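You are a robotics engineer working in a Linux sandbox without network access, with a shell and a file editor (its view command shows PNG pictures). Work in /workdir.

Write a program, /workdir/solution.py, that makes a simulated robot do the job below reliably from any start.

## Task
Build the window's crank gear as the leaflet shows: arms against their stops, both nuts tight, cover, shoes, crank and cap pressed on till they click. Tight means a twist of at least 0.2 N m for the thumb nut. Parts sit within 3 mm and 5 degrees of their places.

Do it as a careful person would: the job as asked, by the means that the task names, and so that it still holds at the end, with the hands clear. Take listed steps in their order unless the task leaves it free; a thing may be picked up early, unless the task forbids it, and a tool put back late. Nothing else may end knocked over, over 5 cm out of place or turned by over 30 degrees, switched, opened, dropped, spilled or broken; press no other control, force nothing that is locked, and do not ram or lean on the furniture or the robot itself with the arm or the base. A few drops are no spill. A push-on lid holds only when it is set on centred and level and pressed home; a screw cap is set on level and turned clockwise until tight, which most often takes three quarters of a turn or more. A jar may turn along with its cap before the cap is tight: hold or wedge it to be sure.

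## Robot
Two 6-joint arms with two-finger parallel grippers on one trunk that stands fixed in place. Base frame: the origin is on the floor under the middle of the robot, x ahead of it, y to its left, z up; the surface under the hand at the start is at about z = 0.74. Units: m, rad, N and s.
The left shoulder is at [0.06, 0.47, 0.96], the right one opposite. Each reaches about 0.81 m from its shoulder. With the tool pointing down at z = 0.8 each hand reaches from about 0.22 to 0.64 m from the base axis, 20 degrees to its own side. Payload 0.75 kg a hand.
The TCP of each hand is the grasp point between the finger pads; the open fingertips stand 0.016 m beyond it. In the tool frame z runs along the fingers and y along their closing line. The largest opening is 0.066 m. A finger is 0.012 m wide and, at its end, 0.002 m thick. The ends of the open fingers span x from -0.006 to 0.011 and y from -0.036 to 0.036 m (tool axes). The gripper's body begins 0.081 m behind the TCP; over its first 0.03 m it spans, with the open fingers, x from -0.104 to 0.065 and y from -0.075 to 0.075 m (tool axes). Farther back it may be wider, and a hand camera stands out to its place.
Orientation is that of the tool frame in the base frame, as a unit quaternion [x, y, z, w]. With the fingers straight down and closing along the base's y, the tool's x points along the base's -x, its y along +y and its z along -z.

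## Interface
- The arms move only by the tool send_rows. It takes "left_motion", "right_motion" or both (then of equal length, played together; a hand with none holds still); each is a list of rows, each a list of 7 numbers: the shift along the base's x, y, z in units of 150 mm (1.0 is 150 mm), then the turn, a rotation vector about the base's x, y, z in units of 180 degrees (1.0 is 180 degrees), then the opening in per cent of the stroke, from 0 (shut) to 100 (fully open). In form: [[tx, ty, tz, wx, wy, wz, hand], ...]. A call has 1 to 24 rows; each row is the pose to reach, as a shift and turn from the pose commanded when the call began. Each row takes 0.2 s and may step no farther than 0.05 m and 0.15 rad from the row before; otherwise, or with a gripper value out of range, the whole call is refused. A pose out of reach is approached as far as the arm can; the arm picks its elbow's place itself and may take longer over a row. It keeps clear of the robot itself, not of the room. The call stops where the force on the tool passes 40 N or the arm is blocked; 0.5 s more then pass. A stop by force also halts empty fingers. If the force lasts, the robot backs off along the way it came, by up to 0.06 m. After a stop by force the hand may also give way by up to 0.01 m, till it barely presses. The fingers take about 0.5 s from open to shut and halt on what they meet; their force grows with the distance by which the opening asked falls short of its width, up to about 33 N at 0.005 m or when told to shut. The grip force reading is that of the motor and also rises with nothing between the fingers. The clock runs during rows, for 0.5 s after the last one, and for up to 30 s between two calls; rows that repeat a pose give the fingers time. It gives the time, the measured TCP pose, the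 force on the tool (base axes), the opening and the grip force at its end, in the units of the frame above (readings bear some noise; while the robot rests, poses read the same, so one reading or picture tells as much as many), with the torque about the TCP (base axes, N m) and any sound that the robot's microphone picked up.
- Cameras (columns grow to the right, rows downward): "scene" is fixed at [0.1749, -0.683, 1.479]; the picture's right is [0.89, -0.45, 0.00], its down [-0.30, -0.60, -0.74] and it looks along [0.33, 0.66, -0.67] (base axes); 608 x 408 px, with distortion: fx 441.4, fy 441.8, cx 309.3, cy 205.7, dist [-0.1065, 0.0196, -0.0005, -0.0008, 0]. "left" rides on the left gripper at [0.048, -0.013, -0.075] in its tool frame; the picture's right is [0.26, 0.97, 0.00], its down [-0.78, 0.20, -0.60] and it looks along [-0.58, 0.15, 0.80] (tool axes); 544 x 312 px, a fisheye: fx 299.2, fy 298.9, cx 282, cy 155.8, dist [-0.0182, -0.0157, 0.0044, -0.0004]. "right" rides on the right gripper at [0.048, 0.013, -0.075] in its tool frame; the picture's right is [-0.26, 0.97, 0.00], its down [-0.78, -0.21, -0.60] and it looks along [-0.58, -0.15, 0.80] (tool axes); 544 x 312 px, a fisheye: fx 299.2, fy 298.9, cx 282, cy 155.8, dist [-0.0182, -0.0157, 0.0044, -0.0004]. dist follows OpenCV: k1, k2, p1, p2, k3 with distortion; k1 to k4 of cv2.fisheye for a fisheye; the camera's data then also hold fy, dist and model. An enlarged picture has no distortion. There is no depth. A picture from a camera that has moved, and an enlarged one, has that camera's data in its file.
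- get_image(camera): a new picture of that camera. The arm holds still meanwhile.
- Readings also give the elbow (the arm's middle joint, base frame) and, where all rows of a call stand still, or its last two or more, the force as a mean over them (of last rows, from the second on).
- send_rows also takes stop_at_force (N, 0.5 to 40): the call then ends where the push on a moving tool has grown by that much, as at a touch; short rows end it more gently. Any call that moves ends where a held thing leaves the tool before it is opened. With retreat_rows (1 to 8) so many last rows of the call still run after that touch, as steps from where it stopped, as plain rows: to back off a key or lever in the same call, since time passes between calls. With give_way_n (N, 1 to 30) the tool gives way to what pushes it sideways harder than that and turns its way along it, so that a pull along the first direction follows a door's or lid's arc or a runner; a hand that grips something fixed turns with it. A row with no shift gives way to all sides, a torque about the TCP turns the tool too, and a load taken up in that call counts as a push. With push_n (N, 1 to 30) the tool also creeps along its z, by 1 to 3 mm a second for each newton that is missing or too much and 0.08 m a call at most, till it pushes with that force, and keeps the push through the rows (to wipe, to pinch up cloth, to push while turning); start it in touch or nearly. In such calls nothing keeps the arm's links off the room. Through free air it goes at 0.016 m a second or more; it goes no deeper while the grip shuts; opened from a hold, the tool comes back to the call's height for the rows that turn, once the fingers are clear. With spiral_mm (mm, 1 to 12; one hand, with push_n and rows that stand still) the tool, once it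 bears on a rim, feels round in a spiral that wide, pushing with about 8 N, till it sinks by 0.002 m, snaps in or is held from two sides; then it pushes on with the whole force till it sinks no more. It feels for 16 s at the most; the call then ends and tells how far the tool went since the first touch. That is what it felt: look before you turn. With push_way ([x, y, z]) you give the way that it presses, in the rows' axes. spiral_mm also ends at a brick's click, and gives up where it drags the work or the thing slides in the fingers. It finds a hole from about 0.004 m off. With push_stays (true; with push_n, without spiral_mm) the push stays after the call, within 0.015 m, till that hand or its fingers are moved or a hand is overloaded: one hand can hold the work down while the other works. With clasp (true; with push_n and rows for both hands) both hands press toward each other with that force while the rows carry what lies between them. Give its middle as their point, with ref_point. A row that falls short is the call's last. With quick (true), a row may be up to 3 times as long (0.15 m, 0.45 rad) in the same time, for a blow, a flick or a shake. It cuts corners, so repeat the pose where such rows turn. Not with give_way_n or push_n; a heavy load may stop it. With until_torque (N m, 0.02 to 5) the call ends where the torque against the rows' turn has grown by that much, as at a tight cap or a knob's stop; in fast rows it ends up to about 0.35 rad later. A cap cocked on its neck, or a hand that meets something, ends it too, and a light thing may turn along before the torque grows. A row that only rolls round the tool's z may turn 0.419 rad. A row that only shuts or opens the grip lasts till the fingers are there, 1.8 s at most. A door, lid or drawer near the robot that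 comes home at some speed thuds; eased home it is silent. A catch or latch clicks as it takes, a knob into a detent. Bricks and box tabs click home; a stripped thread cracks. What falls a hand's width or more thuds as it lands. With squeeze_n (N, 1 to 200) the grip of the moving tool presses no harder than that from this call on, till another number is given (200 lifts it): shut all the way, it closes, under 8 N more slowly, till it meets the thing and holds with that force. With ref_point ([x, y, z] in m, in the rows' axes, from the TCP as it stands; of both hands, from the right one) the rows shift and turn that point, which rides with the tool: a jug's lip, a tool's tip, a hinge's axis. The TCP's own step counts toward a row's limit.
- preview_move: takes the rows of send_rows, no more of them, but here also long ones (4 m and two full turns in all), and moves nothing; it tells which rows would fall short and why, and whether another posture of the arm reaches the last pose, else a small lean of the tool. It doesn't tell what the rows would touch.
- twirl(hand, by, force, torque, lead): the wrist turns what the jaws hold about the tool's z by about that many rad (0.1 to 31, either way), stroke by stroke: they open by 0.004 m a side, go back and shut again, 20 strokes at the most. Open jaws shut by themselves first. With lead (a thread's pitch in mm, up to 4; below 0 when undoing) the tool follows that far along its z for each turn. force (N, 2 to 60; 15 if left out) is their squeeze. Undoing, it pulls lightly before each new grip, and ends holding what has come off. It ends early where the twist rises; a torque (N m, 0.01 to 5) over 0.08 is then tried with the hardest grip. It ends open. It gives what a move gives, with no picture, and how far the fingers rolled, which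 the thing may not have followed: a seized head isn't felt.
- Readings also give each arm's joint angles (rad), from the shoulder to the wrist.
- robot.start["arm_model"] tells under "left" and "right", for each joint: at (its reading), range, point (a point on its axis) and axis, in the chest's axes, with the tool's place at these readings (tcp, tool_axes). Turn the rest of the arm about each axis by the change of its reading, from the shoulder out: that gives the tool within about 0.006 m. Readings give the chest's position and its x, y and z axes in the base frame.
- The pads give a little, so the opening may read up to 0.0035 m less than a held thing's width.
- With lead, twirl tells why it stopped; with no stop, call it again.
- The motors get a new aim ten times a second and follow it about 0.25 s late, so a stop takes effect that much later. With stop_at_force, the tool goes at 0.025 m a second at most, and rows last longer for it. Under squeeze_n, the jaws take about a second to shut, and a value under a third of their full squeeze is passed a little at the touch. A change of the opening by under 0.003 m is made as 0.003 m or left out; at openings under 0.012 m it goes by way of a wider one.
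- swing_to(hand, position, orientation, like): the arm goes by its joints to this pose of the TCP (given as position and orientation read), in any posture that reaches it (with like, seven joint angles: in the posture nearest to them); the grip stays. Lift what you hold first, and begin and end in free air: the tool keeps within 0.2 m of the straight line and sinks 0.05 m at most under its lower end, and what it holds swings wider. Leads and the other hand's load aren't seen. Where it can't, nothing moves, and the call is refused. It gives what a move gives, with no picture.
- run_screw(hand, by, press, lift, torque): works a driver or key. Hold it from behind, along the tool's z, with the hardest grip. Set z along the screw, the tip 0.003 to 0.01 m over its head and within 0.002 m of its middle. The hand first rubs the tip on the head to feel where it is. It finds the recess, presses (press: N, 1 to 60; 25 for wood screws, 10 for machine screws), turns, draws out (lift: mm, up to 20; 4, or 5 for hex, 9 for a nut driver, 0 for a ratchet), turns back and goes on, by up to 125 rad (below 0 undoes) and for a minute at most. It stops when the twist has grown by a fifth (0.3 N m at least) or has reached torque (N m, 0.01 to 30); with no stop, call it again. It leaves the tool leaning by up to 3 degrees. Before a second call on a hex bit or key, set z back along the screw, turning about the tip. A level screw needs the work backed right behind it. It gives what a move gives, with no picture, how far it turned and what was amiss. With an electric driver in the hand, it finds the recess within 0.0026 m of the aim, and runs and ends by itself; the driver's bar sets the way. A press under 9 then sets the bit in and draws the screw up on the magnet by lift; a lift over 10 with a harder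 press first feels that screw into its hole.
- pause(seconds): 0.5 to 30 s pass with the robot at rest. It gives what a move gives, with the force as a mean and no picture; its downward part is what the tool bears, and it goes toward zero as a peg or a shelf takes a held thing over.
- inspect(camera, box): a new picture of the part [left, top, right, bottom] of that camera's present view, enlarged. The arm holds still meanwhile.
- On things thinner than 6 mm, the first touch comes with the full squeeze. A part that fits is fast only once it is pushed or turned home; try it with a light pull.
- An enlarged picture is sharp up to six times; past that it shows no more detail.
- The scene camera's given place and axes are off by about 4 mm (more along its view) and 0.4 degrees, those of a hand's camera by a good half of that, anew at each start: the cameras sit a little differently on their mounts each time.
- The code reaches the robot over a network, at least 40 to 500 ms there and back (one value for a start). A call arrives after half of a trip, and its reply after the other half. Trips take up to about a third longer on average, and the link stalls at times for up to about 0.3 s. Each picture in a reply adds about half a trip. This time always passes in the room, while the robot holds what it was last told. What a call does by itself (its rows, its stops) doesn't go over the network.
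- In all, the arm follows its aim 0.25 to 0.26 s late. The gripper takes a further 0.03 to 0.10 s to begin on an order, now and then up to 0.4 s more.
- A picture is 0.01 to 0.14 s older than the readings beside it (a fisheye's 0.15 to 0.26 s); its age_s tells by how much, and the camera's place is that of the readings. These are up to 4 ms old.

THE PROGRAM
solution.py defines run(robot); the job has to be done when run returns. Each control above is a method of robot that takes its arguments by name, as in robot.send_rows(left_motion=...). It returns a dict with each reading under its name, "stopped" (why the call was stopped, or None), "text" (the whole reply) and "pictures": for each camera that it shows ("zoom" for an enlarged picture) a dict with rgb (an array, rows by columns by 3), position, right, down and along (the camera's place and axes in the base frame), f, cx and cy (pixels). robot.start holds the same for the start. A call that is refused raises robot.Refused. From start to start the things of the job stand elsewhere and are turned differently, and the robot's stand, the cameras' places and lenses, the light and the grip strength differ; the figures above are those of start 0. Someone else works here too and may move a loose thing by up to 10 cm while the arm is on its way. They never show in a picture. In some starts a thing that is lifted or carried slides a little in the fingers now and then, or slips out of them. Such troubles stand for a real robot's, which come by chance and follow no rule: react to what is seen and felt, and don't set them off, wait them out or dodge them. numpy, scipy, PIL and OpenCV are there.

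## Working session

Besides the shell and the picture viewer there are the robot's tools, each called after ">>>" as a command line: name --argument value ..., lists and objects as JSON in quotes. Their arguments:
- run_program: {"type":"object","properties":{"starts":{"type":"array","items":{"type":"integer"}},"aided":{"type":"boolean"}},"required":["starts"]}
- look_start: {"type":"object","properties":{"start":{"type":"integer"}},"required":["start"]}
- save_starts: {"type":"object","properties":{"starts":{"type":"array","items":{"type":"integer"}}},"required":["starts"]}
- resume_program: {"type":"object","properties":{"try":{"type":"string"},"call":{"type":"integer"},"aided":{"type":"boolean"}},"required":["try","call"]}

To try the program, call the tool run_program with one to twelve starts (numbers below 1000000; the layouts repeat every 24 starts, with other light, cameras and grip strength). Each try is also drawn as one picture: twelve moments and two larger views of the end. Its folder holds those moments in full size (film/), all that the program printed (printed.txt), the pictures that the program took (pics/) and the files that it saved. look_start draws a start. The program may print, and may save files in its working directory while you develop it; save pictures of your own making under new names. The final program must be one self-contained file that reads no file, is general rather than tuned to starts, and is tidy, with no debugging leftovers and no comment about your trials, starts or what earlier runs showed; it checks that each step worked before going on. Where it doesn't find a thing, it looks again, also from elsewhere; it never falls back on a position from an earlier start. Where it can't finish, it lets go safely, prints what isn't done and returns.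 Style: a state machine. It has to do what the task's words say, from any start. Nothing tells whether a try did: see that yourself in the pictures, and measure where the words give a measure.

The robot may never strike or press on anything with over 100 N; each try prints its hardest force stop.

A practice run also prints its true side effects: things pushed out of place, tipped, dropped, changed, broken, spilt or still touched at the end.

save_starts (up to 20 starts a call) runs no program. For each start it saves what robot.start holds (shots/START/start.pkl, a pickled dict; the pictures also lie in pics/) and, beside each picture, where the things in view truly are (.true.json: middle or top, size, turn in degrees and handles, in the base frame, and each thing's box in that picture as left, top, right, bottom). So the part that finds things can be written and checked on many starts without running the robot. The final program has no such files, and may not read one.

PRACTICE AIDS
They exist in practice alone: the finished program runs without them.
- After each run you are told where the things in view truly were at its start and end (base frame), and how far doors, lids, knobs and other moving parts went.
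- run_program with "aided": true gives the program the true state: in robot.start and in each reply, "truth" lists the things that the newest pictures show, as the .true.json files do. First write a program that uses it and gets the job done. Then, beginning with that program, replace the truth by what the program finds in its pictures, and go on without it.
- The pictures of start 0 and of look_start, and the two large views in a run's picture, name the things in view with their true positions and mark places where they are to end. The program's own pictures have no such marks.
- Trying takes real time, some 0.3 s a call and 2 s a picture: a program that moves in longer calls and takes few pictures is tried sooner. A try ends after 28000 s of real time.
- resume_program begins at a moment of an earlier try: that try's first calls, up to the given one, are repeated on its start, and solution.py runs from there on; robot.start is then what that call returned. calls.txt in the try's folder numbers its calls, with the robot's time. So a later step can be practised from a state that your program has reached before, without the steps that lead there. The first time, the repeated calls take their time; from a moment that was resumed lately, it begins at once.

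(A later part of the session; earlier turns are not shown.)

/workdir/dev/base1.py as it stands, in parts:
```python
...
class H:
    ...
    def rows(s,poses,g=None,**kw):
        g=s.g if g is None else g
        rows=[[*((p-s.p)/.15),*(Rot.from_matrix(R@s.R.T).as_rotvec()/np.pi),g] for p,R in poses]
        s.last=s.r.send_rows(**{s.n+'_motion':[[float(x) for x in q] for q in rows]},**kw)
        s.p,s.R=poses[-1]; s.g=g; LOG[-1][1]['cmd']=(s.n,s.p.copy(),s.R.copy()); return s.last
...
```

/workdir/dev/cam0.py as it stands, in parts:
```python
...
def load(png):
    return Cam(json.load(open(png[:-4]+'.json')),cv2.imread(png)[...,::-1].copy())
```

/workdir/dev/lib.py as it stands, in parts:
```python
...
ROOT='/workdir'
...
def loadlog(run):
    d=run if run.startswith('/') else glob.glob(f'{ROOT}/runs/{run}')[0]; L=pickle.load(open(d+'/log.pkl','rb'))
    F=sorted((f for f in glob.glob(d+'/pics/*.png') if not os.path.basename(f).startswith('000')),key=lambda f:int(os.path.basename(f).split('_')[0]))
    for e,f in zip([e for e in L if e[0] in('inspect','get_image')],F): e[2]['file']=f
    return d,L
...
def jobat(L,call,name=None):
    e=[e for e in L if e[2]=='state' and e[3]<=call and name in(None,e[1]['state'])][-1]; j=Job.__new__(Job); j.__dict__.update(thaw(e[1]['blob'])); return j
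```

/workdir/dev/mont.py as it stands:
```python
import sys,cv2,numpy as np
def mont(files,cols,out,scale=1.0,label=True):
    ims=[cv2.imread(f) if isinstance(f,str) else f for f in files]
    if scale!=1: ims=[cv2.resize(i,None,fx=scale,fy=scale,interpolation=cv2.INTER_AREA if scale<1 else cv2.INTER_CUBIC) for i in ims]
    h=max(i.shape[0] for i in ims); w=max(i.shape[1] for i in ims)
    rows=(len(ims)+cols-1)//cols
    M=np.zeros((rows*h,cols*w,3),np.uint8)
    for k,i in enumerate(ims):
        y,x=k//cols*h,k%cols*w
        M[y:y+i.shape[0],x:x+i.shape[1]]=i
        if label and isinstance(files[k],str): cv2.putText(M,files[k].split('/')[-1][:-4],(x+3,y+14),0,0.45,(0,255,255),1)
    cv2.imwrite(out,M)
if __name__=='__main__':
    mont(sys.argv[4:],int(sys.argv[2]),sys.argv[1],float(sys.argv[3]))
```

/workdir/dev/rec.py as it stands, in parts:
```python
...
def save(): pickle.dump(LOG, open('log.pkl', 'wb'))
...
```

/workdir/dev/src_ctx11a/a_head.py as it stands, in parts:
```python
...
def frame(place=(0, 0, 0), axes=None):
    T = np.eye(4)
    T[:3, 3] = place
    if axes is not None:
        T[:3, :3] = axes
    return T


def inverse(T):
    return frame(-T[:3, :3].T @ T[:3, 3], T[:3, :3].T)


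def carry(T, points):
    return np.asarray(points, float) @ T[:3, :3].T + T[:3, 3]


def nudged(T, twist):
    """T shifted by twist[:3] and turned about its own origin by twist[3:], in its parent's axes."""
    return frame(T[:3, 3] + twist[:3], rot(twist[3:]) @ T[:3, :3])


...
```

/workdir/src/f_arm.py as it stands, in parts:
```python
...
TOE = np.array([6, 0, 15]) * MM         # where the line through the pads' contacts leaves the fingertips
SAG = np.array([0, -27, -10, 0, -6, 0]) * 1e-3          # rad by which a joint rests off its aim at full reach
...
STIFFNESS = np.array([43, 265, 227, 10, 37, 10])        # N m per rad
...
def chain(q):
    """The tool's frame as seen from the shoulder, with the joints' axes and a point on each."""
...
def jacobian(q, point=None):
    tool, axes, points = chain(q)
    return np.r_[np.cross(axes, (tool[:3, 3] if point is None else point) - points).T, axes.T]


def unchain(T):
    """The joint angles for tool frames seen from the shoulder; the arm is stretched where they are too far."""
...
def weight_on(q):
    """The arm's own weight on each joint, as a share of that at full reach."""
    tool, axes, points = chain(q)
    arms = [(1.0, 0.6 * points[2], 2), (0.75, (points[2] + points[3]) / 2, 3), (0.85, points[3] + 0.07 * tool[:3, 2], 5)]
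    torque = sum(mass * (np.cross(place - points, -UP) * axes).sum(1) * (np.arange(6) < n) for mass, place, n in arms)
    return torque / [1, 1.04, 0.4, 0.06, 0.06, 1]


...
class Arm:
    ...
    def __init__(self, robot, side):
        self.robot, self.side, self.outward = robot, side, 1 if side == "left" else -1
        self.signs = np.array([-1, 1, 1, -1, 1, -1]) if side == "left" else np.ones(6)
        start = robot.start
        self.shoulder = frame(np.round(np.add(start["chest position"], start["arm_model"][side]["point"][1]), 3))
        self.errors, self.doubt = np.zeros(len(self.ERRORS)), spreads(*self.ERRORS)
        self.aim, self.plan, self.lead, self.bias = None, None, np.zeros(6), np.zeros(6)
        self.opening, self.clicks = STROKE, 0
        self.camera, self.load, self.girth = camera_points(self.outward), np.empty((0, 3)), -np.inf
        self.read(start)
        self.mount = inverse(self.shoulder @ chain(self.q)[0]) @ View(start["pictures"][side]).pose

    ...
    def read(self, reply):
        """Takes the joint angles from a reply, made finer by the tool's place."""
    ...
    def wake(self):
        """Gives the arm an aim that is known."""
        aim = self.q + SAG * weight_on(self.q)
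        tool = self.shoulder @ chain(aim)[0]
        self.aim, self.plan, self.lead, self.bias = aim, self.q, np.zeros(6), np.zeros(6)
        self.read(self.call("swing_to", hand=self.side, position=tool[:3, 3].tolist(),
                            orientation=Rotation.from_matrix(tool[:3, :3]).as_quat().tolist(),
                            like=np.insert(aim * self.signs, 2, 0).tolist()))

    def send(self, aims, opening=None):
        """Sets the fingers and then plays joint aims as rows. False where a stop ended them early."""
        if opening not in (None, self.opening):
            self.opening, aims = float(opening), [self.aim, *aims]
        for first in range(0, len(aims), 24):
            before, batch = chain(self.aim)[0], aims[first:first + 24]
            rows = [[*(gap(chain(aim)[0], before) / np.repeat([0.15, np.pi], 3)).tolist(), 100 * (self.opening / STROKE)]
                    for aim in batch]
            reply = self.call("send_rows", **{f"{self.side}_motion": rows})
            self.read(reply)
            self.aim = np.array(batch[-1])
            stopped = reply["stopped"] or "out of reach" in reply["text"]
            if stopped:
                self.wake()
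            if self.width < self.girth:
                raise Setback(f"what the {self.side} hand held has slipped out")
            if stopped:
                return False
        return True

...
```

```bash
cd /workdir; cat src/i_cell.py; cat dev/rec.py; cat dev/mk.py; cat dev/tr.py
```

```text
# ---------------------------------------------------------------- the work cell

class Cell:
    """The arms, the jig, the leaflet's board and the parts as last seen.

    Phantoms are parts that were not there after all, and upset are the kinds that may have come to lie any way up."""

    def __init__(self, robot):
        self.robot, self.jig, self.board, self.parts, self.phantoms = robot, None, None, [], []
        self.arms = [Arm(robot, side) for side in ("left", "right")]
        self.busy, self.trained, self.upset = None, set(), {CRANK}

    def rest(self):
        if self.busy:
            self.busy.park()
        self.busy = None

    def engage(self, arm):
        """Makes room for this arm, and lets it learn its errors at its first turn."""
        if self.busy is not arm:
            self.rest()
            self.busy = arm
        if arm not in self.trained:
            self.train(arm)

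    def bodies(self, *without):
        return [part.body for part in self.parts if part not in without]

    def others(self, *without):
        return [self.jig.body, *self.bodies(*without)]

    def terrain(self, *without):
        return Terrain(self.jig, self.board, [part for part in self.parts if part not in without])

    def viewpoint(self, arm, ground, place, distance, lean, swing, roll=0.0):
        """Joint readings at which the hand's camera has a place well in view from about this far, or None."""
        heading = np.arctan2(*(place - arm.shoulder[:3, 3])[1::-1]) + swing
        for farther, tilt in itertools.product((0, 0.04, 0.08), sorted(np.arange(-0.4, 0.7, 0.05), key=lambda t: abs(t - lean))):
            axes = attitude(heading, tilt) @ rot_z(roll)
            eye = frame(axes=axes) @ arm.eye()
            q = arm.joints(frame(place - (distance + farther) * unit(eye[:3, 2] + 0.15 * eye[:3, 1]) - eye[:3, 3], axes))
            if usable(q) and 0.7 < q[2] < 2.45:
                points = arm.extent(q)
                if not near_body(points - 0.01) and (points[:, 2] > ground(points)).all():
                    return q
        return None

    def view_from(self, arm, q):
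        self.engage(arm)
        arm.travel(q, STROKE)
        return arm.picture()

    def view_of(self, place, distance, lean, swing):
        """A picture of a place by a hand's camera, that of the busy arm if it gets there; or None."""
        for arm in sorted(self.arms, key=lambda a: (a is not self.busy, -a.outward * place[1])):
            if (q := self.viewpoint(arm, self.terrain().ground, place, distance, lean, swing)) is not None:
                return self.view_from(arm, q)
        return None

    def view_on(self, part):
        """A close picture of a part, from where it is least hidden and from another side than it was found from; or None."""
        ground, middle, points, choices = self.terrain().ground, part.middle, thinned(part.points, 60), []
        for arm, lean, swing in itertools.product(self.arms, (0.2, -0.2), (0, 0.7, -0.7)):
            if (q := self.viewpoint(arm, ground, middle, 0.2 + 0.6 * part.kind.shape.radius, lean, swing)) is not None:
                eye = (arm.tool(q) @ arm.eye())[:3, 3]
                price = screened(points, eye, self.others(part)).mean() + 2 * norm(eye - middle) + 0.1 * (abs(swing) - lean)
                if part.eye is not None:
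                    price += max(0, 0.4 - norm(unit(eye - middle) - unit(part.eye - middle)))
                choices.append((price + 0.5 * (arm is not self.busy), arm, q))
        return self.view_from(*min(choices, key=lambda choice: choice[0])[1:]) if choices else None

    def train(self, arm):
        """Shows the arm its own fingers, and the jig from several sides."""
        found, ground = 0, self.terrain().ground
        for aside, distance, lean, swing, roll, opening in [(0.02, 0.29, 0.1, 0, 0, 0.066), (0.04, 0.25, 0.3, 0.35, 0, 0.045),
                                                            (0, 0.26, 0.3, -0.4, 0.6, 0.03), (0.03, 0.25, 0.1, 0.1, -0.9, 0.066)]:
            q = self.viewpoint(arm, ground, self.jig.pose[:3, 3] + [0, aside * arm.outward, 0.03], distance, lean, swing, roll)
            if q is not None:
                arm.travel(q, opening)
                view = arm.picture()
                view.blockers = []
                arm.sight(view, finger_edges(arm.width))
                view.blockers = [(finger_shape(arm.width), inverse(arm.eye()))]
                found += arm.sight(view, *self.jig.body, self.bodies()) is not None
        if found < 2:
            raise Setback(f"the {arm.side} hand's camera does not find the jig")
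        self.trained.add(arm)

    def overview(self):
        """Enlarged pictures of the whole bench from the scene camera."""
        whole = View(self.robot.start["pictures"]["scene"])
        x, y = (np.linspace(a + 0.02, b - 0.02, 40) for a, b in BENCH.T)
        pixels = whole.project(np.stack([*np.meshgrid(x, y), np.full((40, 40), TABLE)], -1).reshape(-1, 3))
        pixels = pixels[whole.shows(pixels)]
        size = whole.size / np.clip(1 / (0.55 * MM * whole.scale_at(np.r_[BENCH.mean(0), TABLE])), 2, 6)
        views = []
        for tile in np.unique(((pixels - pixels.min(0)) / (0.9 * size)).astype(int), axis=0):
            low = np.clip(pixels.min(0) + (0.9 * tile - 0.05) * size, 0, whole.size - size)
            reply = self.robot.inspect(camera="scene", box=[int(c) for c in (*low, *(low + size))])
            views.append(View(reply["pictures"]["zoom"]))
        return Plan(views, BENCH)

    def find_jig(self, plan):
        found = recognise(plan, JIG, JIG.rests)
        if not found or found[0].merit < 0.5:
            raise Setback("the jig is not to be seen")
        pose = found[0].pose
        self.jig = Part(JIG, frame([*pose[:2, 3], TABLE], rot_z(yaw_of(pose))))

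    def find_board(self):
        """Finds the leaflet's board behind the jig, so as to keep clear of it."""
        view, guess = View(self.robot.get_image(camera="scene")["pictures"]["scene"]), self.jig.pose @ frame([-0.04, 0.14, 0])
        self.board = locate([view], BOARD, guess, spreads(0.02, 0.055, 0.001, 0.003, 0.003, 0.05), pivot=guess[:3, 3]).pose
        note("board", view, [], at=(inverse(self.jig.pose) @ self.board)[:2, 3])  # dev

    def missing(self, kinds=KINDS):
        return [kind for kind in kinds if sum(part.kind is kind for part in self.parts) < kind.count]

    def may_lie(self, part):
        """Whether a loose part could be there: at this station, and not where something else is."""
        (x, y, _), (u, v, _) = (carry(inverse(pose), part.middle) for pose in (self.jig.pose, self.board))
        side = 0.33 if part.kind.leanings and part.pose[2, 2] < 0.95 else 0.39
        return (abs(x) < side and y < 0.25 and (abs(u) > 0.2 or v < 0.01)
                and not any(map(part.overlaps, [self.jig, *self.parts])))

    def odd(self, kind, pose):
        """Whether a part lies as it could only after a fall, though none of its kind has been upset."""
        return kind not in self.upset and (pose[2, 2] < 0.95 or pose[2, 3] > TABLE + 0.004)

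    def credible(self, found, least=0.45):
        """The finds that could be missing parts, best first."""
        def merit(part):
            doubts = (0.1 * part.resembles(p) + 0.04 * part.overlaps(p) for p in self.phantoms if p.kind is part.kind)
            return part.merit - sum(doubts) - 0.2 * self.odd(part.kind, part.pose)

        kept = []
        for part in sorted(found, key=merit, reverse=True):
            if merit(part) > least and self.missing([part.kind]) and self.may_lie(part) and not any(map(part.overlaps, kept)):
                kept.append(part)
        return kept

    def find_parts(self, plan):
        """Finds missing parts in the scene camera's plan, large ones first. Gives the faint or tipped finds."""
        def lay(part):
            return [part] if self.may_lie(part) else []

        for kinds, ways, least in ((KINDS[:5], 1, 0.55), (KINDS[5:], 1, 0.66), (KINDS, None, np.inf)):
            for part in (self.jig, *self.parts):
                plan.erase(part.cloud)
            found = [part for kind in self.missing(kinds)
                     for part in recognise(plan, kind, kind.rests[:None if kind is CRANK else ways], lay)]
            while clear := self.credible(found, least):
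                self.parts.append(clear[0])
        return self.credible(found, 0.4)

    def review(self, view, place, *without):
        """Finds anew the loose parts near a place that a picture shows well. Gives those that have gone."""
        gone = []
        for part in (p for p in self.parts if not p.seat and p not in without and norm(p.points - place).min() < 0.12):
            others = self.others(part)
            if shown_share([view], part, others) > (0.6 if part.kind in (COVER, PLATE) else 0.8):
                fit = locate([view], *part.body, part.doubt(0.004, 0.04), others)
                note("review", view, [(part.kind, fit.pose)], kind=part.kind.name, score=fit.score, poorest=fit.poorest, twist=fit.twist)  # dev
                if fit.score > 0.55:
                    part.seen_at(fit.pose)
                elif fit.score < 0.44:
                    gone.append(part)
        return gone

    def scan(self, view, place):
        """What may be missing parts in a hand camera's picture of a place: on the table, or on or against what is there."""
        def lay(part):
            clearance = terrain.clearance(part.points)
            ways = [part] * int(clearance < 0.003)
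            if clearance < -0.002:
                ways.append(terrain.settled(part, view.pose[:3, 3]))
            return filter(self.may_lie, ways)

        for part in self.review(view, place):
            self.parts.remove(part)
        terrain, region, bodies, found = self.terrain(), np.clip(place[:2] + [[-0.16], [0.16]], *BENCH), self.others(), []
        known = np.vstack([carry(pose, view.outline(shape, pose, bodies, 3000)[0]) for shape, pose in bodies])
        for level, area in [(TABLE, region), *terrain.levels(region)]:
            plan = Plan([view], area + [[-0.03], [0.03]], level)
            spots = plan.ground[::4, ::4].reshape(-1, 3)
            plan.erase(np.vstack([known, spots[view.hidden(spots, ())]]))
            for kind in self.missing():
                for ways, room in zip((kind.rests, kind.leanings), terrain.rooms(plan.ground, kind.shape.radius)):
                    found += recognise(plan, kind, ways, lay, bodies, room)
            if len(self.credible(found, 0.6)) >= len(self.missing()):
                break
        note("scan", view, [(p.kind, p.pose) for p in self.credible(found, 0.3)[:3]], found=[(p.kind.name, round(float(p.merit), 2)) for p in self.credible(found, 0.3)[:3]])  # dev
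        return self.credible(found)[:4]

    def spot(self, part, view):
        """Takes from a close picture where a loose part lies and which way round. False if it is not there."""
        fits = [locate([view], part.kind.shape, pose, part.doubt(0.005, 0.06), self.others(part)) for pose in part.lookalikes]
        fit = max(fits, key=lambda f: f.evidence * (1.1 if f is fits[0] else 1) * (0.6 if self.odd(part.kind, f.pose) else 1))
        seen = Part(part.kind, fit.pose)
        misfit = colour_misfit([view], seen)
        note("spot", view, [(part.kind, fit.pose)], score=fit.score, poorest=fit.poorest, twist=fit.twist, misfit=misfit, ev=[round(float(f.evidence)) for f in fits], flip=fit is not fits[0])  # dev
        twin = any(p is not part and p.kind is part.kind and seen.overlaps(p) for p in self.parts)
        if fit.score < 0.5 or fit.poorest < 0.66 * fit.score or misfit > 4 or twin:
            return False
        part.seen_at(fit.pose)
        part.eye = None
        return True


import pickle, time, traceback, os, io
LOG = []
def strip(r):
    r = dict(r)
    if r.get('pictures'): r['pictures'] = {k: {a: b for a, b in p.items() if a != 'rgb'} for k, p in r['pictures'].items()}
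    return r
class Rec:
    n = 0; pics = 0; clock = 0; truth = None
    def __init__(s, robot): s.robot = robot; s.start = robot.start; s.Refused = robot.Refused; LOG.append(('start', {}, strip(robot.start), 0))
    def __getattr__(s, n):
        f = getattr(s.robot, n)
        def g(**kw):
            r = f(**kw); Rec.n += 1; LOG.append((n, kw, strip(r), Rec.n)); Rec.clock = r.get('clock', Rec.clock)
            if n not in ('get_image','inspect') and (r.get('stopped') or extra(r)): note('event', text=str(extra(r))[:110])
            return r
        return g
_vi = View.__init__
def _vinit(s, p): _vi(s, p); s.call = Rec.n
View.__init__ = _vinit
def fmt(v):
    if isinstance(v, np.ndarray): return '[' + ' '.join(f'{x:.1f}' for x in v.ravel() * (1e3 if np.abs(v).max(initial=0) < .5 else 1)) + ']'
    if isinstance(v, float): return f'{v*1e3:.1f}m' if abs(v) < .1 else f'{v:.2f}'
    return str(v)
def note(tag, view=None, items=(), **kw):
    line = f'{Rec.n} {Rec.clock:.0f}s {tag} ' + ' '.join(f'{k}={fmt(v)}' for k, v in kw.items() if v is not None)
    with open('notes.txt', 'a') as f: f.write(line + '\n')
    if view is not None: kw.update(call=view.call, cam=view.pose.copy(), q=getattr(view, 'q', None), items=[(k.name, p.copy()) for k, p in items], blockers=[T for _, T in view.blockers])
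    LOG.append(('note', kw, tag, Rec.n))
def save(): pickle.dump(LOG, open('log.pkl', 'wb'))
def extra(r): return [l for l in r['text'].splitlines() if not l.startswith(('left_','right_','clock','chest','left joints','right joints','stops so far','truth'))] or None
def all_grasps(): return [g for k in KINDS for g in grasps_of(k)] + [g for k in (SHOE, CRANK, CAP) for g in presses_of(k)] + [g for k in (LEVER, CRANK) for g in nudges_of(k)]
class Freezer(pickle.Pickler):
    def persistent_id(s, o):
        if isinstance(o, Kind): return ('kind', o.name)
        if isinstance(o, Rec): return ('robot', 0)
        if isinstance(o, Grasp): return ('grasp', (o.kind.name, o.pose.tolist(), o.width, o.opening))
        if isinstance(o, type) and globals().get(o.__name__) is o and o.__module__ == Part.__module__: return ('class', o.__name__)
def thaw(blob, robot=None):
    class U(pickle.Unpickler):
        def persistent_load(s, k):
            t, v = k
            if t == 'grasp': return min((g for g in all_grasps() if g.kind.name == v[0]), key=lambda g: np.abs(g.pose - v[1]).sum() + abs(g.width - v[2]) + abs(g.opening - v[3]))
            return robot if t == 'robot' else globals()[v] if t == 'class' else next(k for k in KINDS + [JIG] if k.name == v)
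    return U(io.BytesIO(blob)).load()
def checkpoint(job, state):
    b = io.BytesIO(); Freezer(b).dump({k: v for k, v in job.__dict__.items() if k != 'begin'})
    LOG.append(('note', dict(state=state.__name__, blob=b.getvalue()), 'state', Rec.n))
    with open('notes.txt', 'a') as f: f.write(f'{Rec.n} @{state.__name__}\n')
    if state.__name__ == 'pick': save()
RESUME = None
def devrun(robot):
    try:
        if RESUME:
            run, call, name = RESUME; L = pickle.load(open(f'/workdir/runs/{run}/log.pkl', 'rb')); d = [e[1] for e in L if e[2] == 'state' and e[3] == call and e[1]['state'] == name][0]
            first = dict(L[0][2]); first['pictures'] = {k: dict(p, rgb=np.zeros((408, 608, 3) if k == 'scene' else (312, 544, 3), np.uint8)) for k, p in first['pictures'].items()}
            robot.start = first; Rec.n = call
            job = Job(robot); job.__dict__.update(thaw(d['blob'], robot)); job.begin = getattr(job, name)
        else: job = Job(robot)
        globals()['JOB'] = job
        job.run()
    except Exception: note('EXC', t=traceback.format_exc()); print(traceback.format_exc()[-500:])
    finally: save()
import sys,glob
"""mk.py [final | resume RUN CALL STATE | extra files]"""
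src=''.join(open(f).read() for f in sorted(glob.glob('/workdir/src/*.py'))); a=sys.argv[1:]
if a[:1]==['final']: src=''.join(l for l in src.splitlines(True) if not l.rstrip().endswith('# dev'))
else:
    src+=open('/workdir/dev/rec.py').read()
    if a[:1]==['resume']: src+=f'RESUME=({a[1]!r},{a[2]},{a[3]!r})\n'; a=a[4:]
    for f in a: src+=open(f).read()
open('/workdir/solution.py','w').write(src); compile(src,'solution.py','exec'); print(len(src.splitlines()),'lines')
"""tr.py RUN FROM TO NAME.. : true poses (jig frame, mm) whenever they change"""
from lib import *
d,L=loadlog(sys.argv[1]); a,b=int(sys.argv[2]),int(sys.argv[3]); last={}
J=jobat(L,10**6).jig.pose
T0=[t for t in L[0][2]['truth'] if 'jig' in t['name'] or 'gear base' in t['name']] if isinstance(L[0][2].get('truth'),list) else []
for e in L:
    if e[0]!='note' and e[2].get('truth') and e[3]<=b:
        tt=e[2]['truth']; tt=tt['things'] if isinstance(tt,dict) else tt
        for t in tt:
            if any(n in t['name'] for n in sys.argv[4:]):
                p=carry(inverse(J),t['centre'])*1e3; key=t['name']; v=np.r_[p,t.get('turn',t.get('yaw_deg',0)),t.get('tilt_deg',t.get('tilt',0)) or 0]
                if not any(np.abs(v-w).max()<0.6 for w in last.setdefault(key,[])):
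                    last[key]=last[key][-1:]+[v]
                    if e[3]>=a: print(e[3],key[-8:],v.round(1))
```

```bash
cd /workdir; for s in 72 73 74 75 76 77 78 79 80 81 82 83; do echo == $s; awk '/===== kind=cover moves=\[\(.[a-z]*., [0-9.]*\)\] /{f=1; print} /kind=shoe/{f=0} f && /press|centre|heard|check/' runs/025_start$s/notes.txt | cut -c1-150 | tail -9; done
```

```text
== 72
== 73
881 1741s centre off=[3.1 -1.7 8.0 -11.4 -8.4 3.0]
885 1749s centre off=[0.9 -0.6 2.6 -0.5 -5.1 -1.3]
886 1752s press want=8 off=[0.1 -1.1 -1.6 15.4 -20.6 -11.5] force=[0.5 -2.2 9.1] clicks=0
887 1754s press want=11 off=[0.1 -1.2 -1.7 17.8 -27.9 -16.3] force=[9.1 -9.0 14.2] clicks=0
888 1756s press want=14 off=[-0.3 -1.1 -1.9 28.3 -37.6 -26.1] force=[-2.8 -1.9 14.4] clicks=0
889 1758s event text=['heard: snap']
889 1758s press want=17 off=[-0.1 -1.2 -2.6 36.3 -46.0 -30.0] force=[7.4 -9.8 16.0] clicks=1
892 @check
893 1763s check score=0.90 twist=[0.5 -0.6 0.4 -3.1 1.8 -24.4] misfit=0.63
== 74
857 1825s centre off=[1.6 1.2 6.6 6.7 -3.0 -3.5]
861 1833s centre off=[1.8 1.3 6.3 8.2 -3.4 -2.1]
862 1835s press want=8 off=[0.1 0.1 -0.0 -24.6 -28.5 15.4] force=[2.5 4.8 10.7] clicks=0
863 1837s press want=11 off=[-0.2 0.1 -0.1 -38.4 -41.9 25.9] force=[2.6 5.9 14.4] clicks=0
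864 1839s press want=14 off=[-0.6 -0.1 -0.6 -52.4 -54.3 34.5] force=[11.5 12.6 16.2] clicks=0
865 1841s event text=['heard: snap']
865 1841s press want=17 off=[-0.7 -0.0 -1.9 -65.1 -67.5 43.2] force=[4.7 9.0 18.8] clicks=1
868 @check
869 1847s check score=0.93 twist=[-0.1 -0.2 1.3 3.5 -23.7 31.4] misfit=0.19
== 75
730 1489s ===== kind=cover moves=[('right', 2.2)] lean=23.92
762 1538s centre off=[0.2 1.2 0.9 2.9 -2.1 1.3]
766 1546s centre off=[-0.9 0.2 1.4 -3.0 0.4 -1.6]
767 1549s press want=8 off=[-0.4 0.4 -0.9 -21.5 -14.3 11.5] force=[-0.9 0.1 12.0] clicks=0
768 1551s event text=['heard: snap']
768 1551s press want=11 off=[-0.4 0.7 -2.2 -32.2 -22.9 17.6] force=[-5.6 -0.7 14.1] clicks=1
771 @check
772 1556s check score=0.80 twist=[0.7 -0.1 1.0 -6.8 1.2 17.6] misfit=0.13
== 76
644 1468s ===== kind=cover moves=[('right', 0.8)] lean=17.27
676 1527s centre off=[0.6 -0.2 2.1 0.8 -3.4 2.0]
677 1530s press want=8 off=[0.4 -0.6 -1.9 -22.1 -19.6 12.5] force=[-3.0 -0.4 10.2] clicks=0
678 1532s press want=11 off=[0.4 -0.5 -2.1 -28.6 -26.1 19.5] force=[3.8 5.2 15.1] clicks=0
679 1535s event text=['heard: snap']
679 1535s press want=14 off=[0.6 -0.3 -3.0 -38.3 -35.3 25.1] force=[5.8 7.2 14.7] clicks=1
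682 @check
683 1541s check score=0.90 twist=[0.1 0.1 -0.0 3.0 -0.2 21.1] misfit=0.36
== 77
761 1782s ===== kind=cover moves=[('left', 5.3)] lean=35.00
796 1850s press want=8 off=[-0.4 -0.1 -0.8 31.6 -23.2 -13.2] force=[0.0 -1.4 14.2] clicks=0
797 1853s event text=['heard: snap']
797 1853s press want=11 off=[0.2 -0.2 -2.3 52.0 -36.6 -20.9] force=[5.0 -5.8 13.6] clicks=1
800 @check
801 1859s check score=0.95 twist=[0.4 -0.2 -0.0 -1.7 0.7 -17.4] misfit=0.13
== 78
718 1376s ===== kind=cover moves=[('left', 0.9)] lean=24.17
747 1417s press want=8 off=[-0.0 0.2 -0.3 17.0 -22.9 -12.5] force=[-1.0 -0.6 12.5] clicks=0
748 1418s event text=['heard: snap']
748 1418s press want=11 off=[-0.3 0.3 -1.5 24.2 -31.6 -18.0] force=[7.2 -8.7 13.0] clicks=1
751 @check
752 1424s check score=0.84 twist=[0.3 0.0 0.6 -1.5 -7.2 -13.7] misfit=0.21
== 79
== 80
750 1563s ===== kind=cover moves=[('left', 1.6)] lean=24.08
790 1628s centre off=[0.1 -0.2 1.6 0.8 -3.7 -3.1]
791 1631s press want=8 off=[-0.6 0.0 -0.9 17.4 -22.1 -9.3] force=[-0.6 -0.7 10.4] clicks=0
792 1633s press want=11 off=[-0.8 0.1 -0.9 30.9 -29.4 -18.8] force=[-2.1 -1.0 11.2] clicks=0
793 1634s event text=['heard: snap']
793 1634s press want=14 off=[-0.8 -0.1 -1.3 39.8 -40.4 -25.0] force=[1.4 -3.8 14.7] clicks=1
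796 @check
797 1641s check score=0.89 twist=[0.4 -0.1 0.9 0.8 -11.2 -24.1] misfit=0.48
== 81
1147 2351s ===== kind=cover moves=[('left', 1.4)] lean=23.93
1185 2417s centre off=[-0.5 -0.8 1.9 1.7 1.7 -2.7]
1186 2420s press want=8 off=[-0.6 -0.4 -0.3 18.4 -8.6 -11.6] force=[-4.9 1.3 11.0] clicks=0
1187 2422s event text=['heard: snap']
1187 2422s press want=11 off=[-0.6 -0.8 -1.7 24.1 -15.6 -13.6] force=[4.8 -4.3 13.7] clicks=1
1190 @check
1191 2427s check score=0.74 twist=[0.9 0.6 1.4 9.4 -4.5 -13.1] misfit=0.57
== 82
796 1756s press want=14 off=[-0.4 -0.9 -0.8 -57.4 -49.5 31.4] force=[-3.9 1.4 17.1] clicks=0
797 1758s press want=17 off=[-0.6 -1.0 -1.3 -67.7 -58.2 38.7] force=[5.7 7.7 23.3] clicks=0
798 1760s press want=20 off=[-0.7 -1.0 -1.7 -82.6 -69.2 45.7] force=[-4.3 1.8 25.3] clicks=0
804 1771s centre off=[0.4 -0.5 1.7 -5.7 -2.3 0.3]
808 1779s centre off=[-0.8 0.7 1.5 0.7 1.2 -0.3]
809 1782s event text=['heard: snap']
809 1782s press want=8 off=[1.4 -1.2 -0.8 -17.9 -17.2 5.0] force=[9.6 7.5 12.3] clicks=1
812 @check
813 1788s check score=0.95 twist=[0.5 0.0 0.5 2.3 -0.8 7.1] misfit=0.42
== 83
```

```bash
cd /workdir/dev; cat lib.py | head -60; cat > a_tmp.py <<'E'
from lib import *
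for run,a,b in (('025_start80',789,795),('025_start82',793,799),('025_start78',746,750)):
    d,L=loadlog(run); job=jobat(L,b); arm=job.busy
    print(run, arm.side)
    for e in L:
        if e[0]=='send_rows' and a<=e[3]<=b:
            arm.read(e[2]); rows=e[1][arm.side+'_motion']
            print(e[3], 'q',(arm.q*1e3).round(0),'F',arm.force.round(1),'T',arm.torque.round(2),'row',(np.array(rows[-1][:6])*np.repeat([150,np.pi*1e3],3)).round(1))
    print('J^T F/K',(jacobian(arm.q, carry(chain(arm.q)[0], TOE)).T @ np.r_[0,0,-14,0,0,0] / STIFFNESS*1e3).round(0))
E
python a_tmp.py
```

```text
import glob,json,pickle,os,sys,time
ROOT='/workdir'
def source(skip=()): return ''.join(open(f).read() for f in sorted(glob.glob(ROOT+'/src/*.py')) if os.path.basename(f)[0] not in skip)
for _f in sorted(glob.glob(ROOT+'/src/*.py')): exec(compile(open(_f).read(),_f,'exec'))
from mont import mont
def loadview(png):
    d=json.load(open(png[:-4]+'.json')); d['rgb']=cv2.imread(png)[...,::-1]; return View(d)
def draw(view,items,scale=2,crop=None,gamma=0.8):
    im=cv2.resize((255*(view.rgb[...,::-1]/255.)**gamma).astype(np.uint8),None,fx=scale,fy=scale,interpolation=cv2.INTER_CUBIC)
    cols=[(0,0,255),(0,255,0),(255,0,255),(0,255,255),(255,255,0)]
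    for k,(s,T) in enumerate(items):
        P,_=view.outline(s,T,[b for b in items if b[1] is not T],3000)
        for u in view.project(carry(T,P)): cv2.circle(im,tuple(int(round(x)) for x in ((u+.5)*scale-.5)*4),2,cols[k%5],-1,shift=2)
    if crop is not None:
        c=(view.project(crop[0])*scale).astype(int); w,h=crop[1:]; im=cv2.getRectSubPix(im,(w,h),(float(c[0]),float(c[1])))
    return im
np.set_printoptions(precision=2,suppress=True,linewidth=170)
def loadlog(run):
    d=run if run.startswith('/') else glob.glob(f'{ROOT}/runs/{run}')[0]; L=pickle.load(open(d+'/log.pkl','rb'))
    F=sorted((f for f in glob.glob(d+'/pics/*.png') if not os.path.basename(f).startswith('000')),key=lambda f:int(os.path.basename(f).split('_')[0]))
    for e,f in zip([e for e in L if e[0] in('inspect','get_image')],F): e[2]['file']=f
    return d,L
def logview(d,e):
    p=dict(list(e[2]['pictures'].values())[0]); p['rgb']=cv2.imread(e[2]['file'])[...,::-1]; return View(p)
def note(*a,**k): pass
def checkpoint(*a): pass
def thaw(blob):
    g=dict(globals()); s=open(ROOT+'/dev/rec.py').read(); exec(s[s.index('def all_grasps'):s.index('def checkpoint')],g); g['io']=__import__('io'); return g['thaw'](blob)
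def jobat(L,call,name=None):
    e=[e for e in L if e[2]=='state' and e[3]<=call and name in(None,e[1]['state'])][-1]; j=Job.__new__(Job); j.__dict__.update(thaw(e[1]['blob'])); return j
025_start80 left
789 q [-613.  970.  866. -367. 1091. 1100.] F [-2.1  1.2  1.8] T [0.03 0.1  0.01] row [ 0.1  0.2 -1.1 -0.2  2.5  2.3]
790 q [-612.  972.  867. -367. 1090. 1100.] F [-2.3  2.5  1.9] T [ 0.07  0.08 -0.07] row [ 0.   0.2 -1.3  0.4  1.2  1.3]
791 q [-620.  965.  878. -342. 1077. 1096.] F [-0.6 -0.7 10.4] T [-0.47  0.24  0.1 ] row [ -4.1  12.9 -18.6  69.7  -0.3 -16.4]
792 q [-624.  968.  871. -325. 1084. 1094.] F [-2.1 -1.  11.2] T [-0.5   0.21  0.15] row [-0.5  4.3 -7.6 22.5  1.4 -6.2]
793 q [-628.  966.  873. -311. 1079. 1094.] F [ 1.4 -3.8 14.7] T [-0.18  0.72 -0.12] row [-0.4  4.4 -6.7 22.6  1.5 -6.2]
794 q [-629.  963.  881. -311. 1071. 1094.] F [11.2 -8.3 -2.2] T [ 0.03  0.75 -0.27] row [  6.4 -20.2  42.6 -79.8 -58.6   8.9]
795 q [-629.  963.  881. -311. 1070. 1094.] F [13.9 -9.6 -1.2] T [ 0.2   0.99 -0.47] row [-0.1 -0.2 -0.2 -1.5 -3.7  1.6]
J^T F/K [ 0. 33. 21. 71. 16. -0.]
025_start82 right
793 q [  608.   994.   846.   503.  1046. -1110.] F [-9.  -7.5  1.7] T [ 0.07 -0.09 -0.12] row [-0.4  0.1 -1.2 -1.1 -0.3  2.5]
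794 q [  619.   990.   849.   459.  1041. -1105.] F [-3.6 -1.   9.5] T [ 0.48  0.23 -0.1 ] row [ -1.5 -15.2 -21.9 -80.2  -5.4  17.5]
795 q [  623.   986.   853.   443.  1035. -1107.] F [ 7.5  6.3 16.5] T [ 0.33  0.55 -0.06] row [ -0.7  -4.6  -8.5 -27.3  -1.5   8.5]
796 q [  629.   987.   847.   421.  1040. -1101.] F [-3.9  1.4 17.1] T [ 0.48  0.37 -0.19] row [ -0.6  -4.7  -7.8 -27.4  -1.4   8.6]
797 q [  632.   987.   845.   407.  1041. -1101.] F [ 5.7  7.7 23.3] T [ 0.28  0.82 -0.18] row [ -0.4  -4.8  -7.5 -27.5  -1.4   8.6]
798 q [  637.   988.   841.   386.  1043. -1096.] F [-4.3  1.8 25.3] T [ 0.45  0.52 -0.36] row [ -0.4  -4.9  -7.9 -27.4  -1.3   8.8]
799 q [  638.   988.   839.   387.  1045. -1094.] F [2.5 0.3 0.8] T [ 0.03  0.29 -0.01] row [  7.6  30.7  62.3 114.9 -69.6 -13.4]
J^T F/K [  0.  33.  21. -89.  18.   0.]
025_start78 left
746 q [-709.  923.  955. -435. 1007. 1038.] F [-0.8  3.5  7.3] T [0.42 0.28 0.  ] row [ 0.1 -0.  -3.5  0.1 -0.1  0.5]
747 q [-717.  924.  948. -398. 1014. 1026.] F [-1.  -0.6 12.5] T [-0.37  0.25  0.15] row [ -1.   13.2 -15.2  69.   -4.4 -24.8]
748 q [-721.  924.  950. -387. 1010. 1026.] F [ 7.2 -8.7 13. ] T [-0.08  0.9  -0.04] row [-0.4  4.5 -7.3 24.  -1.6 -7.7]
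749 q [-720.  923.  952. -389. 1009. 1028.] F [-0.4 -0.7 -2.5] T [ 0.08  0.44 -0.09] row [  6.  -15.7  35.5 -73.7 -38.9  15.1]
750 q [-720.  923.  951. -389. 1009. 1028.] F [ 2.8 -1.8 -1.4] T [ 0.1   0.47 -0.16] row [-0.1  0.   0.  -1.2  0.4 -0.6]
J^T F/K [ 0. 33. 21. 87. 17.  0.]
```

```bash
cd /workdir/dev; cat > a_tmp.py <<'E'
from lib import *
X=[]
for run in sorted(glob.glob(ROOT+'/runs/025*')):
    d,L=loadlog(run); job=jobat(L,10**6); arms={a.side:a for a in job.arms}; aim={}
    press={e[3] for e in L if e[0]=='note' and e[2]=='press'}
    for e in L:
        if e[0]=='swing_to':
            s=e[1]['hand']; aim[s]=inverse(arms[s].shoulder)@frame(e[1]['position'],Rotation.from_quat(e[1]['orientation']).as_matrix())
        if e[0]=='send_rows':
            s='left' if 'left_motion' in e[1] else 'right'; arm=arms[s]
            aim[s]=nudged(aim[s],np.array(e[1][s+'_motion'][-1][:6])*np.repeat([.15,np.pi],3))
            if e[2]['stopped']: continue
            arm.read(e[2]); c=unchain(aim[s]); tau=jacobian(arm.q).T@np.r_[arm.force,arm.torque]
            X.append(np.r_[e[3] in press,c-arm.q-SAG*weight_on(arm.q),-tau,arm.q,arm.force,arm.torque])
X=np.array(X); np.save('/tmp/X.npy',X)
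for name,m in (('free',X[:,0]==0),('press',X[:,0]==1)):
    print(name,m.sum())
    for j in range(6):
        x,y=X[m,1+j],X[m,7+j]; A=np.c_[x,np.ones(len(x))]; k=np.linalg.lstsq(A,y,rcond=None)[0]
        print(j,'K',k.round(2),'sd x',(x.std()*1e3).round(1),'res',(y-A@k).std().round(3))
E
python a_tmp.py
```

```text
free 8507
0 K [60.62 -0.02] sd x 5.2 res 0.527
1 K [74.41 -0.24] sd x 12.2 res 1.292
2 K [114.25  -0.41] sd x 9.3 res 1.438
3 K [3.4  0.01] sd x 5.8 res 0.175
4 K [16.07 -0.31] sd x 5.9 res 1.218
5 K [4.51 0.  ] sd x 6.5 res 0.055
press 150
0 K [105.33  -0.05] sd x 5.4 res 0.422
1 K [205.69  -0.07] sd x 12.7 res 1.337
2 K [121.61   1.81] sd x 10.0 res 1.813
3 K [55.22 -0.02] sd x 16.7 res 0.211
4 K [63.73 -0.11] sd x 10.1 res 0.772
5 K [16.63  0.  ] sd x 5.5 res 0.134
```

```bash
cd /workdir/dev; cat > a_tmp.py <<'E'
from lib import *
X=np.load('/tmp/X.npy'); P=X[X[:,0]==1]
T=np.array([jacobian(q, carry(chain(q)[0], TOE)).T@np.r_[0,0,-f[2],0,0,0] for q,f in zip(P[:,13:19],P[:,19:22])])
for j in range(1,5):
    x,y=P[:,1+j],T[:,j]
    A=np.c_[y,np.sign(y) if j==3 else np.ones(len(y))]; k=np.linalg.lstsq(A,x,rcond=None)[0]
    k0=(x@y)/(y@y)
    print(j,'K',(1/k[0]).round(1),'offset mrad',(k[1]*1e3).round(1),'res mrad',((x-A@k).std()*1e3).round(1),'K0',(1/k0).round(1),'tau sd',y.std().round(2))
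print('waist',P[:,1].std(), np.corrcoef(P[:,1],P[:,4])[0,1])
# free-air: reading of joint torque against aim-q, by joint, robust
F=X[X[:,0]==0]
for j in range(6):
    x,y=F[:,1+j],F[:,7+j]; bins=np.percentile(x,[0.1,0.5,2,10,30,70,90,98,99.5,99.9])
    print(j,[(round(float(x[m].mean()*1e3)),round(float(np.median(y[m])),2)) for a,b in zip(bins,bins[1:]) if (m:=(x>a)&(x<=b)).any()])
E
python a_tmp.py; cd ..; grep -h "press want" runs/025_start7[3468]/notes.txt | awk '{print}' | cut -c1-120 | sed -n '1,40p'
```

```text
1 K 244.5 offset mrad 6.0 res mrad 5.1 K0 212.0 tau sd 2.85
2 K 281.4 offset mrad 4.2 res mrad 8.0 K0 231.6 tau sd 1.71
3 K 35.7 offset mrad 0.5 res mrad 5.7 K0 34.9 tau sd 0.54
4 K 82.8 offset mrad -0.0 res mrad 7.0 K0 82.8 tau sd 0.6
waist 0.005391919790051377 0.7344864905283047
0 [(-11, -0.26), (-9, -0.3), (-7, -0.29), (-5, -0.28), (1, 0.02), (6, 0.24), (8, 0.39), (11, 1.06), (14, 1.63)]
1 [(-26, -2.37), (-23, -2.09), (-17, -1.85), (-5, -0.38), (11, 0.9), (16, 1.06), (20, 1.35), (25, 2.03), (29, 3.3)]
2 [(-26, -2.71), (-20, -2.43), (-13, -2.36), (-6, -1.6), (2, 0.49), (10, 1.08), (16, 1.24), (23, 1.25), (28, 1.06)]
3 [(-16, -0.03), (-14, -0.02), (-9, -0.01), (-5, 0.0), (0, 0.0), (5, 0.0), (10, 0.04), (14, 0.06), (16, 0.09)]
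4 [(-20, -1.4), (-16, -0.57), (-11, -0.52), (-6, -0.14), (-2, 0.02), (3, 0.05), (7, -0.14), (13, -1.67), (19, 0.24)]
5 [(-18, -0.02), (-15, -0.04), (-10, -0.04), (-6, -0.03), (0, -0.0), (6, 0.03), (10, 0.05), (14, 0.05), (18, 0.08)]
886 1752s press want=8 off=[0.1 -1.1 -1.6 15.4 -20.6 -11.5] force=[0.5 -2.2 9.1] clicks=0
887 1754s press want=11 off=[0.1 -1.2 -1.7 17.8 -27.9 -16.3] force=[9.1 -9.0 14.2] clicks=0
888 1756s press want=14 off=[-0.3 -1.1 -1.9 28.3 -37.6 -26.1] force=[-2.8 -1.9 14.4] clicks=0
889 1758s press want=17 off=[-0.1 -1.2 -2.6 36.3 -46.0 -30.0] force=[7.4 -9.8 16.0] clicks=1
940 1850s press want=8 off=[-0.6 -0.5 -0.3 -15.3 -13.3 15.6] force=[-4.9 -2.9 11.2] clicks=0
941 1852s press want=11 off=[-0.6 -0.8 -0.4 -23.8 -16.7 21.9] force=[-2.9 -1.3 14.0] clicks=0
942 1854s press want=14 off=[-0.9 -0.8 -1.5 -33.9 -17.5 25.6] force=[-3.5 -2.3 15.7] clicks=1
1005 1969s press want=8 off=[0.7 -0.1 -0.2 -10.1 -2.0 6.6] force=[6.1 -2.8 12.7] clicks=0
1006 1971s press want=11 off=[0.2 -0.1 -1.2 -15.8 3.3 12.4] force=[5.6 -2.0 13.9] clicks=1
1097 2166s press want=8 off=[-1.5 1.3 -0.6 12.0 -5.8 -15.2] force=[-3.5 2.4 11.7] clicks=0
1098 2168s press want=11 off=[-1.2 1.2 -0.8 18.3 -9.9 -19.2] force=[0.1 0.3 15.7] clicks=0
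1099 2170s press want=14 off=[-1.4 1.8 -1.0 25.7 -11.4 -25.8] force=[-2.5 1.8 19.2] clicks=0
1100 2172s press want=16 off=[-1.2 2.1 -1.7 33.7 -10.8 -28.5] force=[-3.9 3.4 19.9] clicks=0
1115 2195s press want=5 off=[-1.4 0.4 -1.2 -4.4 8.2 -3.7] force=[-3.0 3.1 8.7] clicks=0
1116 2197s press want=10 off=[-1.2 0.9 -1.5 -7.2 19.1 3.8] force=[-2.9 4.0 14.4] clicks=0
1117 2199s press want=15 off=[-1.5 1.5 -1.9 -12.1 31.8 10.9] force=[-3.0 3.9 19.4] clicks=0
1118 2201s press want=19 off=[-1.5 2.2 -2.8 -15.8 38.6 19.9] force=[-1.3 2.9 24.3] clicks=1
1155 2261s press want=8 off=[-1.0 1.1 -1.1 2.3 3.4 -5.5] force=[-3.9 5.5 10.5] clicks=1
862 1835s press want=8 off=[0.1 0.1 -0.0 -24.6 -28.5 15.4] force=[2.5 4.8 10.7] clicks=0
863 1837s press want=11 off=[-0.2 0.1 -0.1 -38.4 -41.9 25.9] force=[2.6 5.9 14.4] clicks=0
864 1839s press want=14 off=[-0.6 -0.1 -0.6 -52.4 -54.3 34.5] force=[11.5 12.6 16.2] clicks=0
865 1841s press want=17 off=[-0.7 -0.0 -1.9 -65.1 -67.5 43.2] force=[4.7 9.0 18.8] clicks=1
925 1956s press want=8 off=[-0.1 -0.0 -0.2 20.1 -11.9 -21.9] force=[-2.7 0.9 11.3] clicks=0
926 1958s press want=11 off=[-0.1 0.4 -1.4 23.8 -13.6 -26.7] force=[-2.1 -0.2 13.7] clicks=1
985 2066s press want=8 off=[-1.8 -1.4 -6.1 -20.6 1.3 16.3] force=[-6.1 -2.8 5.8] clicks=0
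986 2068s press want=11 off=[-1.0 -1.3 -6.9 -27.2 -2.7 20.8] force=[-7.5 -3.8 14.2] clicks=0
987 2070s press want=14 off=[-0.9 -1.0 -7.8 -34.1 0.1 24.7] force=[-5.5 -2.7 17.0] clicks=1
1069 2242s press want=8 off=[-0.7 1.4 -0.1 -0.1 3.4 3.7] force=[1.1 -1.7 11.6] clicks=0
1070 2244s press want=11 off=[-0.4 1.5 -0.2 3.1 6.9 3.9] force=[-5.6 4.8 15.5] clicks=0
1071 2246s press want=14 off=[-0.4 1.4 -0.2 7.6 12.3 3.9] force=[1.6 -1.9 17.5] clicks=0
1072 2248s press want=16 off=[-0.7 1.8 -0.4 8.5 15.5 5.1] force=[-4.3 3.6 19.4] clicks=0
1087 2272s press want=5 off=[0.7 1.3 -1.1 -3.8 7.2 -1.0] force=[5.0 -5.1 8.5] clicks=0
1088 2275s press want=10 off=[-0.2 1.5 -1.4 -2.2 13.1 2.3] force=[1.1 -0.7 13.7] clicks=0
1089 2277s press want=15 off=[-1.1 2.8 -1.7 3.6 22.5 8.5] force=[-3.4 2.7 19.2] clicks=0
1090 2279s press want=19 off=[-1.3 3.3 -1.6 6.8 27.2 9.2] force=[-2.4 3.5 22.6] clicks=0
1091 2281s press want=23 off=[-2.2 4.0 -2.4 13.3 36.9 12.3] force=[-6.1 5.7 25.3] clicks=1
1148 2383s press want=8 off=[-1.6 1.8 -1.2 8.3 1.5 -5.9] force=[-3.5 3.7 10.9] clicks=1
677 1530s press want=8 off=[0.4 -0.6 -1.9 -22.1 -19.6 12.5] force=[-3.0 -0.4 10.2] clicks=0
678 1532s press want=11 off=[0.4 -0.5 -2.1 -28.6 -26.1 19.5] force=[3.8 5.2 15.1] clicks=0
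679 1535s press want=14 off=[0.6 -0.3 -3.0 -38.3 -35.3 25.1] force=[5.8 7.2 14.7] clicks=1
```

```bash
cd /workdir; awk '$1>=822 && $1<=869' runs/025_start74/notes.txt | cut -c1-170; cd dev; python tr.py 025_start74 825 1100 cover | tail -32
```

```text
823 1763s take score=0.96 twist=[0.3 -0.1 -0.6 0.6 -0.9 -0.5] swell=-0.3m
823 1763s landed miss=[-0.3 3.1 -0.2]
829 1774s take score=0.96 twist=[0.5 -0.2 -0.6 0.7 -1.5 -0.5] swell=-0.3m
829 1774s landed miss=[0.2 1.8 -0.8]
830 1776s closed width=[58.3] want=59.0m
832 1778s study score=0.92 twist=[0.2 1.1 0.9 11.2 -3.3 0.5] lscore=0.93 width=[58.3]
832 @fit
834 1782s sight 
834 1782s study score=0.86 twist=[0.2 1.0 0.9 10.1 -2.9 0.6] lscore=0.87 width=[58.3]
836 1784s sight 
836 1784s study score=0.88 twist=[0.1 1.1 0.9 11.4 -2.5 0.2] lscore=0.88 width=[58.3]
836 1784s guide score=0 twist=[0.0 0.0 0.0 0.0 0.0 0.0] count=0 aside=[0.0 0.0 72.0]
841 1794s peck spot=[0.0 0.0] was=[-1.8 0.7 -1.8] now=[-1.7 1.5 -5.1] force=[-4.1 -3.7 2.2]
841 1794s down planned=15.5m off=[-1.7 1.5 12.9 -3.0 5.4 2.0] force=[-4.1 -3.7 2.2]
842 1795s down planned=12.0m off=[-1.4 1.7 9.6 -4.4 7.8 2.0] force=[-11.0 -7.4 1.3]
843 1797s down planned=8.5m off=[0.2 -0.3 9.4 2.1 -1.5 0.3] force=[3.2 1.7 2.2]
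844 1798s down planned=5.0m off=[0.7 -0.8 6.8 3.6 -3.6 -0.9] force=[1.7 -0.1 2.9]
845 1800s down planned=1.5m off=[1.1 -1.2 6.8 6.4 -5.6 0.3] force=[2.4 -0.5 5.0]
849 1808s centre off=[1.4 1.1 6.7 9.2 -4.1 -0.4]
853 1816s centre off=[1.5 1.1 6.5 9.6 -4.0 -5.4]
857 1825s centre off=[1.6 1.2 6.6 6.7 -3.0 -3.5]
861 1833s centre off=[1.8 1.3 6.3 8.2 -3.4 -2.1]
862 1835s press want=8 off=[0.1 0.1 -0.0 -24.6 -28.5 15.4] force=[2.5 4.8 10.7] clicks=0
863 1837s press want=11 off=[-0.2 0.1 -0.1 -38.4 -41.9 25.9] force=[2.6 5.9 14.4] clicks=0
864 1839s press want=14 off=[-0.6 -0.1 -0.6 -52.4 -54.3 34.5] force=[11.5 12.6 16.2] clicks=0
865 1841s event text=['heard: snap']
865 1841s press want=17 off=[-0.7 -0.0 -1.9 -65.1 -67.5 43.2] force=[4.7 9.0 18.8] clicks=1
868 @check
869 1847s sight score=0.71 twist=[-0.5 0.1 -0.3 0.1 1.0 -1.2] count=177
869 1847s check score=0.93 twist=[-0.1 -0.2 1.3 3.5 -23.7 31.4] misfit=0.19
869 @choose
869 @pick
869 @look
830 ar cover [   4.7 -216.5   13.     0.     1. ]
831 ar cover [   5.7 -218.5   33.     0.     0. ]
832 ar cover [   4.7 -218.5   33.     0.     0. ]
833 ar cover [ -0.2 -18.5  96.    0.    1. ]
835 ar cover [ -1.2 -16.5  89.    0.    0. ]
837 ar cover [ -3.2 -17.5  89.    0.    1. ]
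838 ar cover [ -1.2 -16.5  81.    0.    0. ]
839 ar cover [ -2.2 -17.5  77.    0.    0. ]
840 ar cover [ -2.2 -18.5  74.    0.    0. ]
841 ar cover [ -2.2 -19.5  71.    0.    0. ]
842 ar cover [ -2.2 -19.5  68.    0.    1. ]
843 ar cover [ -4.2 -17.5  68.    0.    0. ]
844 ar cover [ -3.2 -16.5  59.    0.    0. ]
846 ar cover [ -4.2 -17.5  63.    0.    1. ]
850 ar cover [ -3.2 -16.5  61.    0.    0. ]
851 ar cover [ -3.2 -16.5  59.    0.    0. ]
857 ar cover [ -4.2 -16.5  59.    0.    0. ]
858 ar cover [ -2.2 -17.5  62.    0.    1. ]
859 ar cover [ -3.2 -16.5  59.    0.    0. ]
862 ar cover [ -2.2 -17.5  59.    0.    1. ]
863 ar cover [ -2.2 -17.5  59.    0.    2. ]
1066 ar cover [ -3.2 -16.5  59.    0.    0. ]
```

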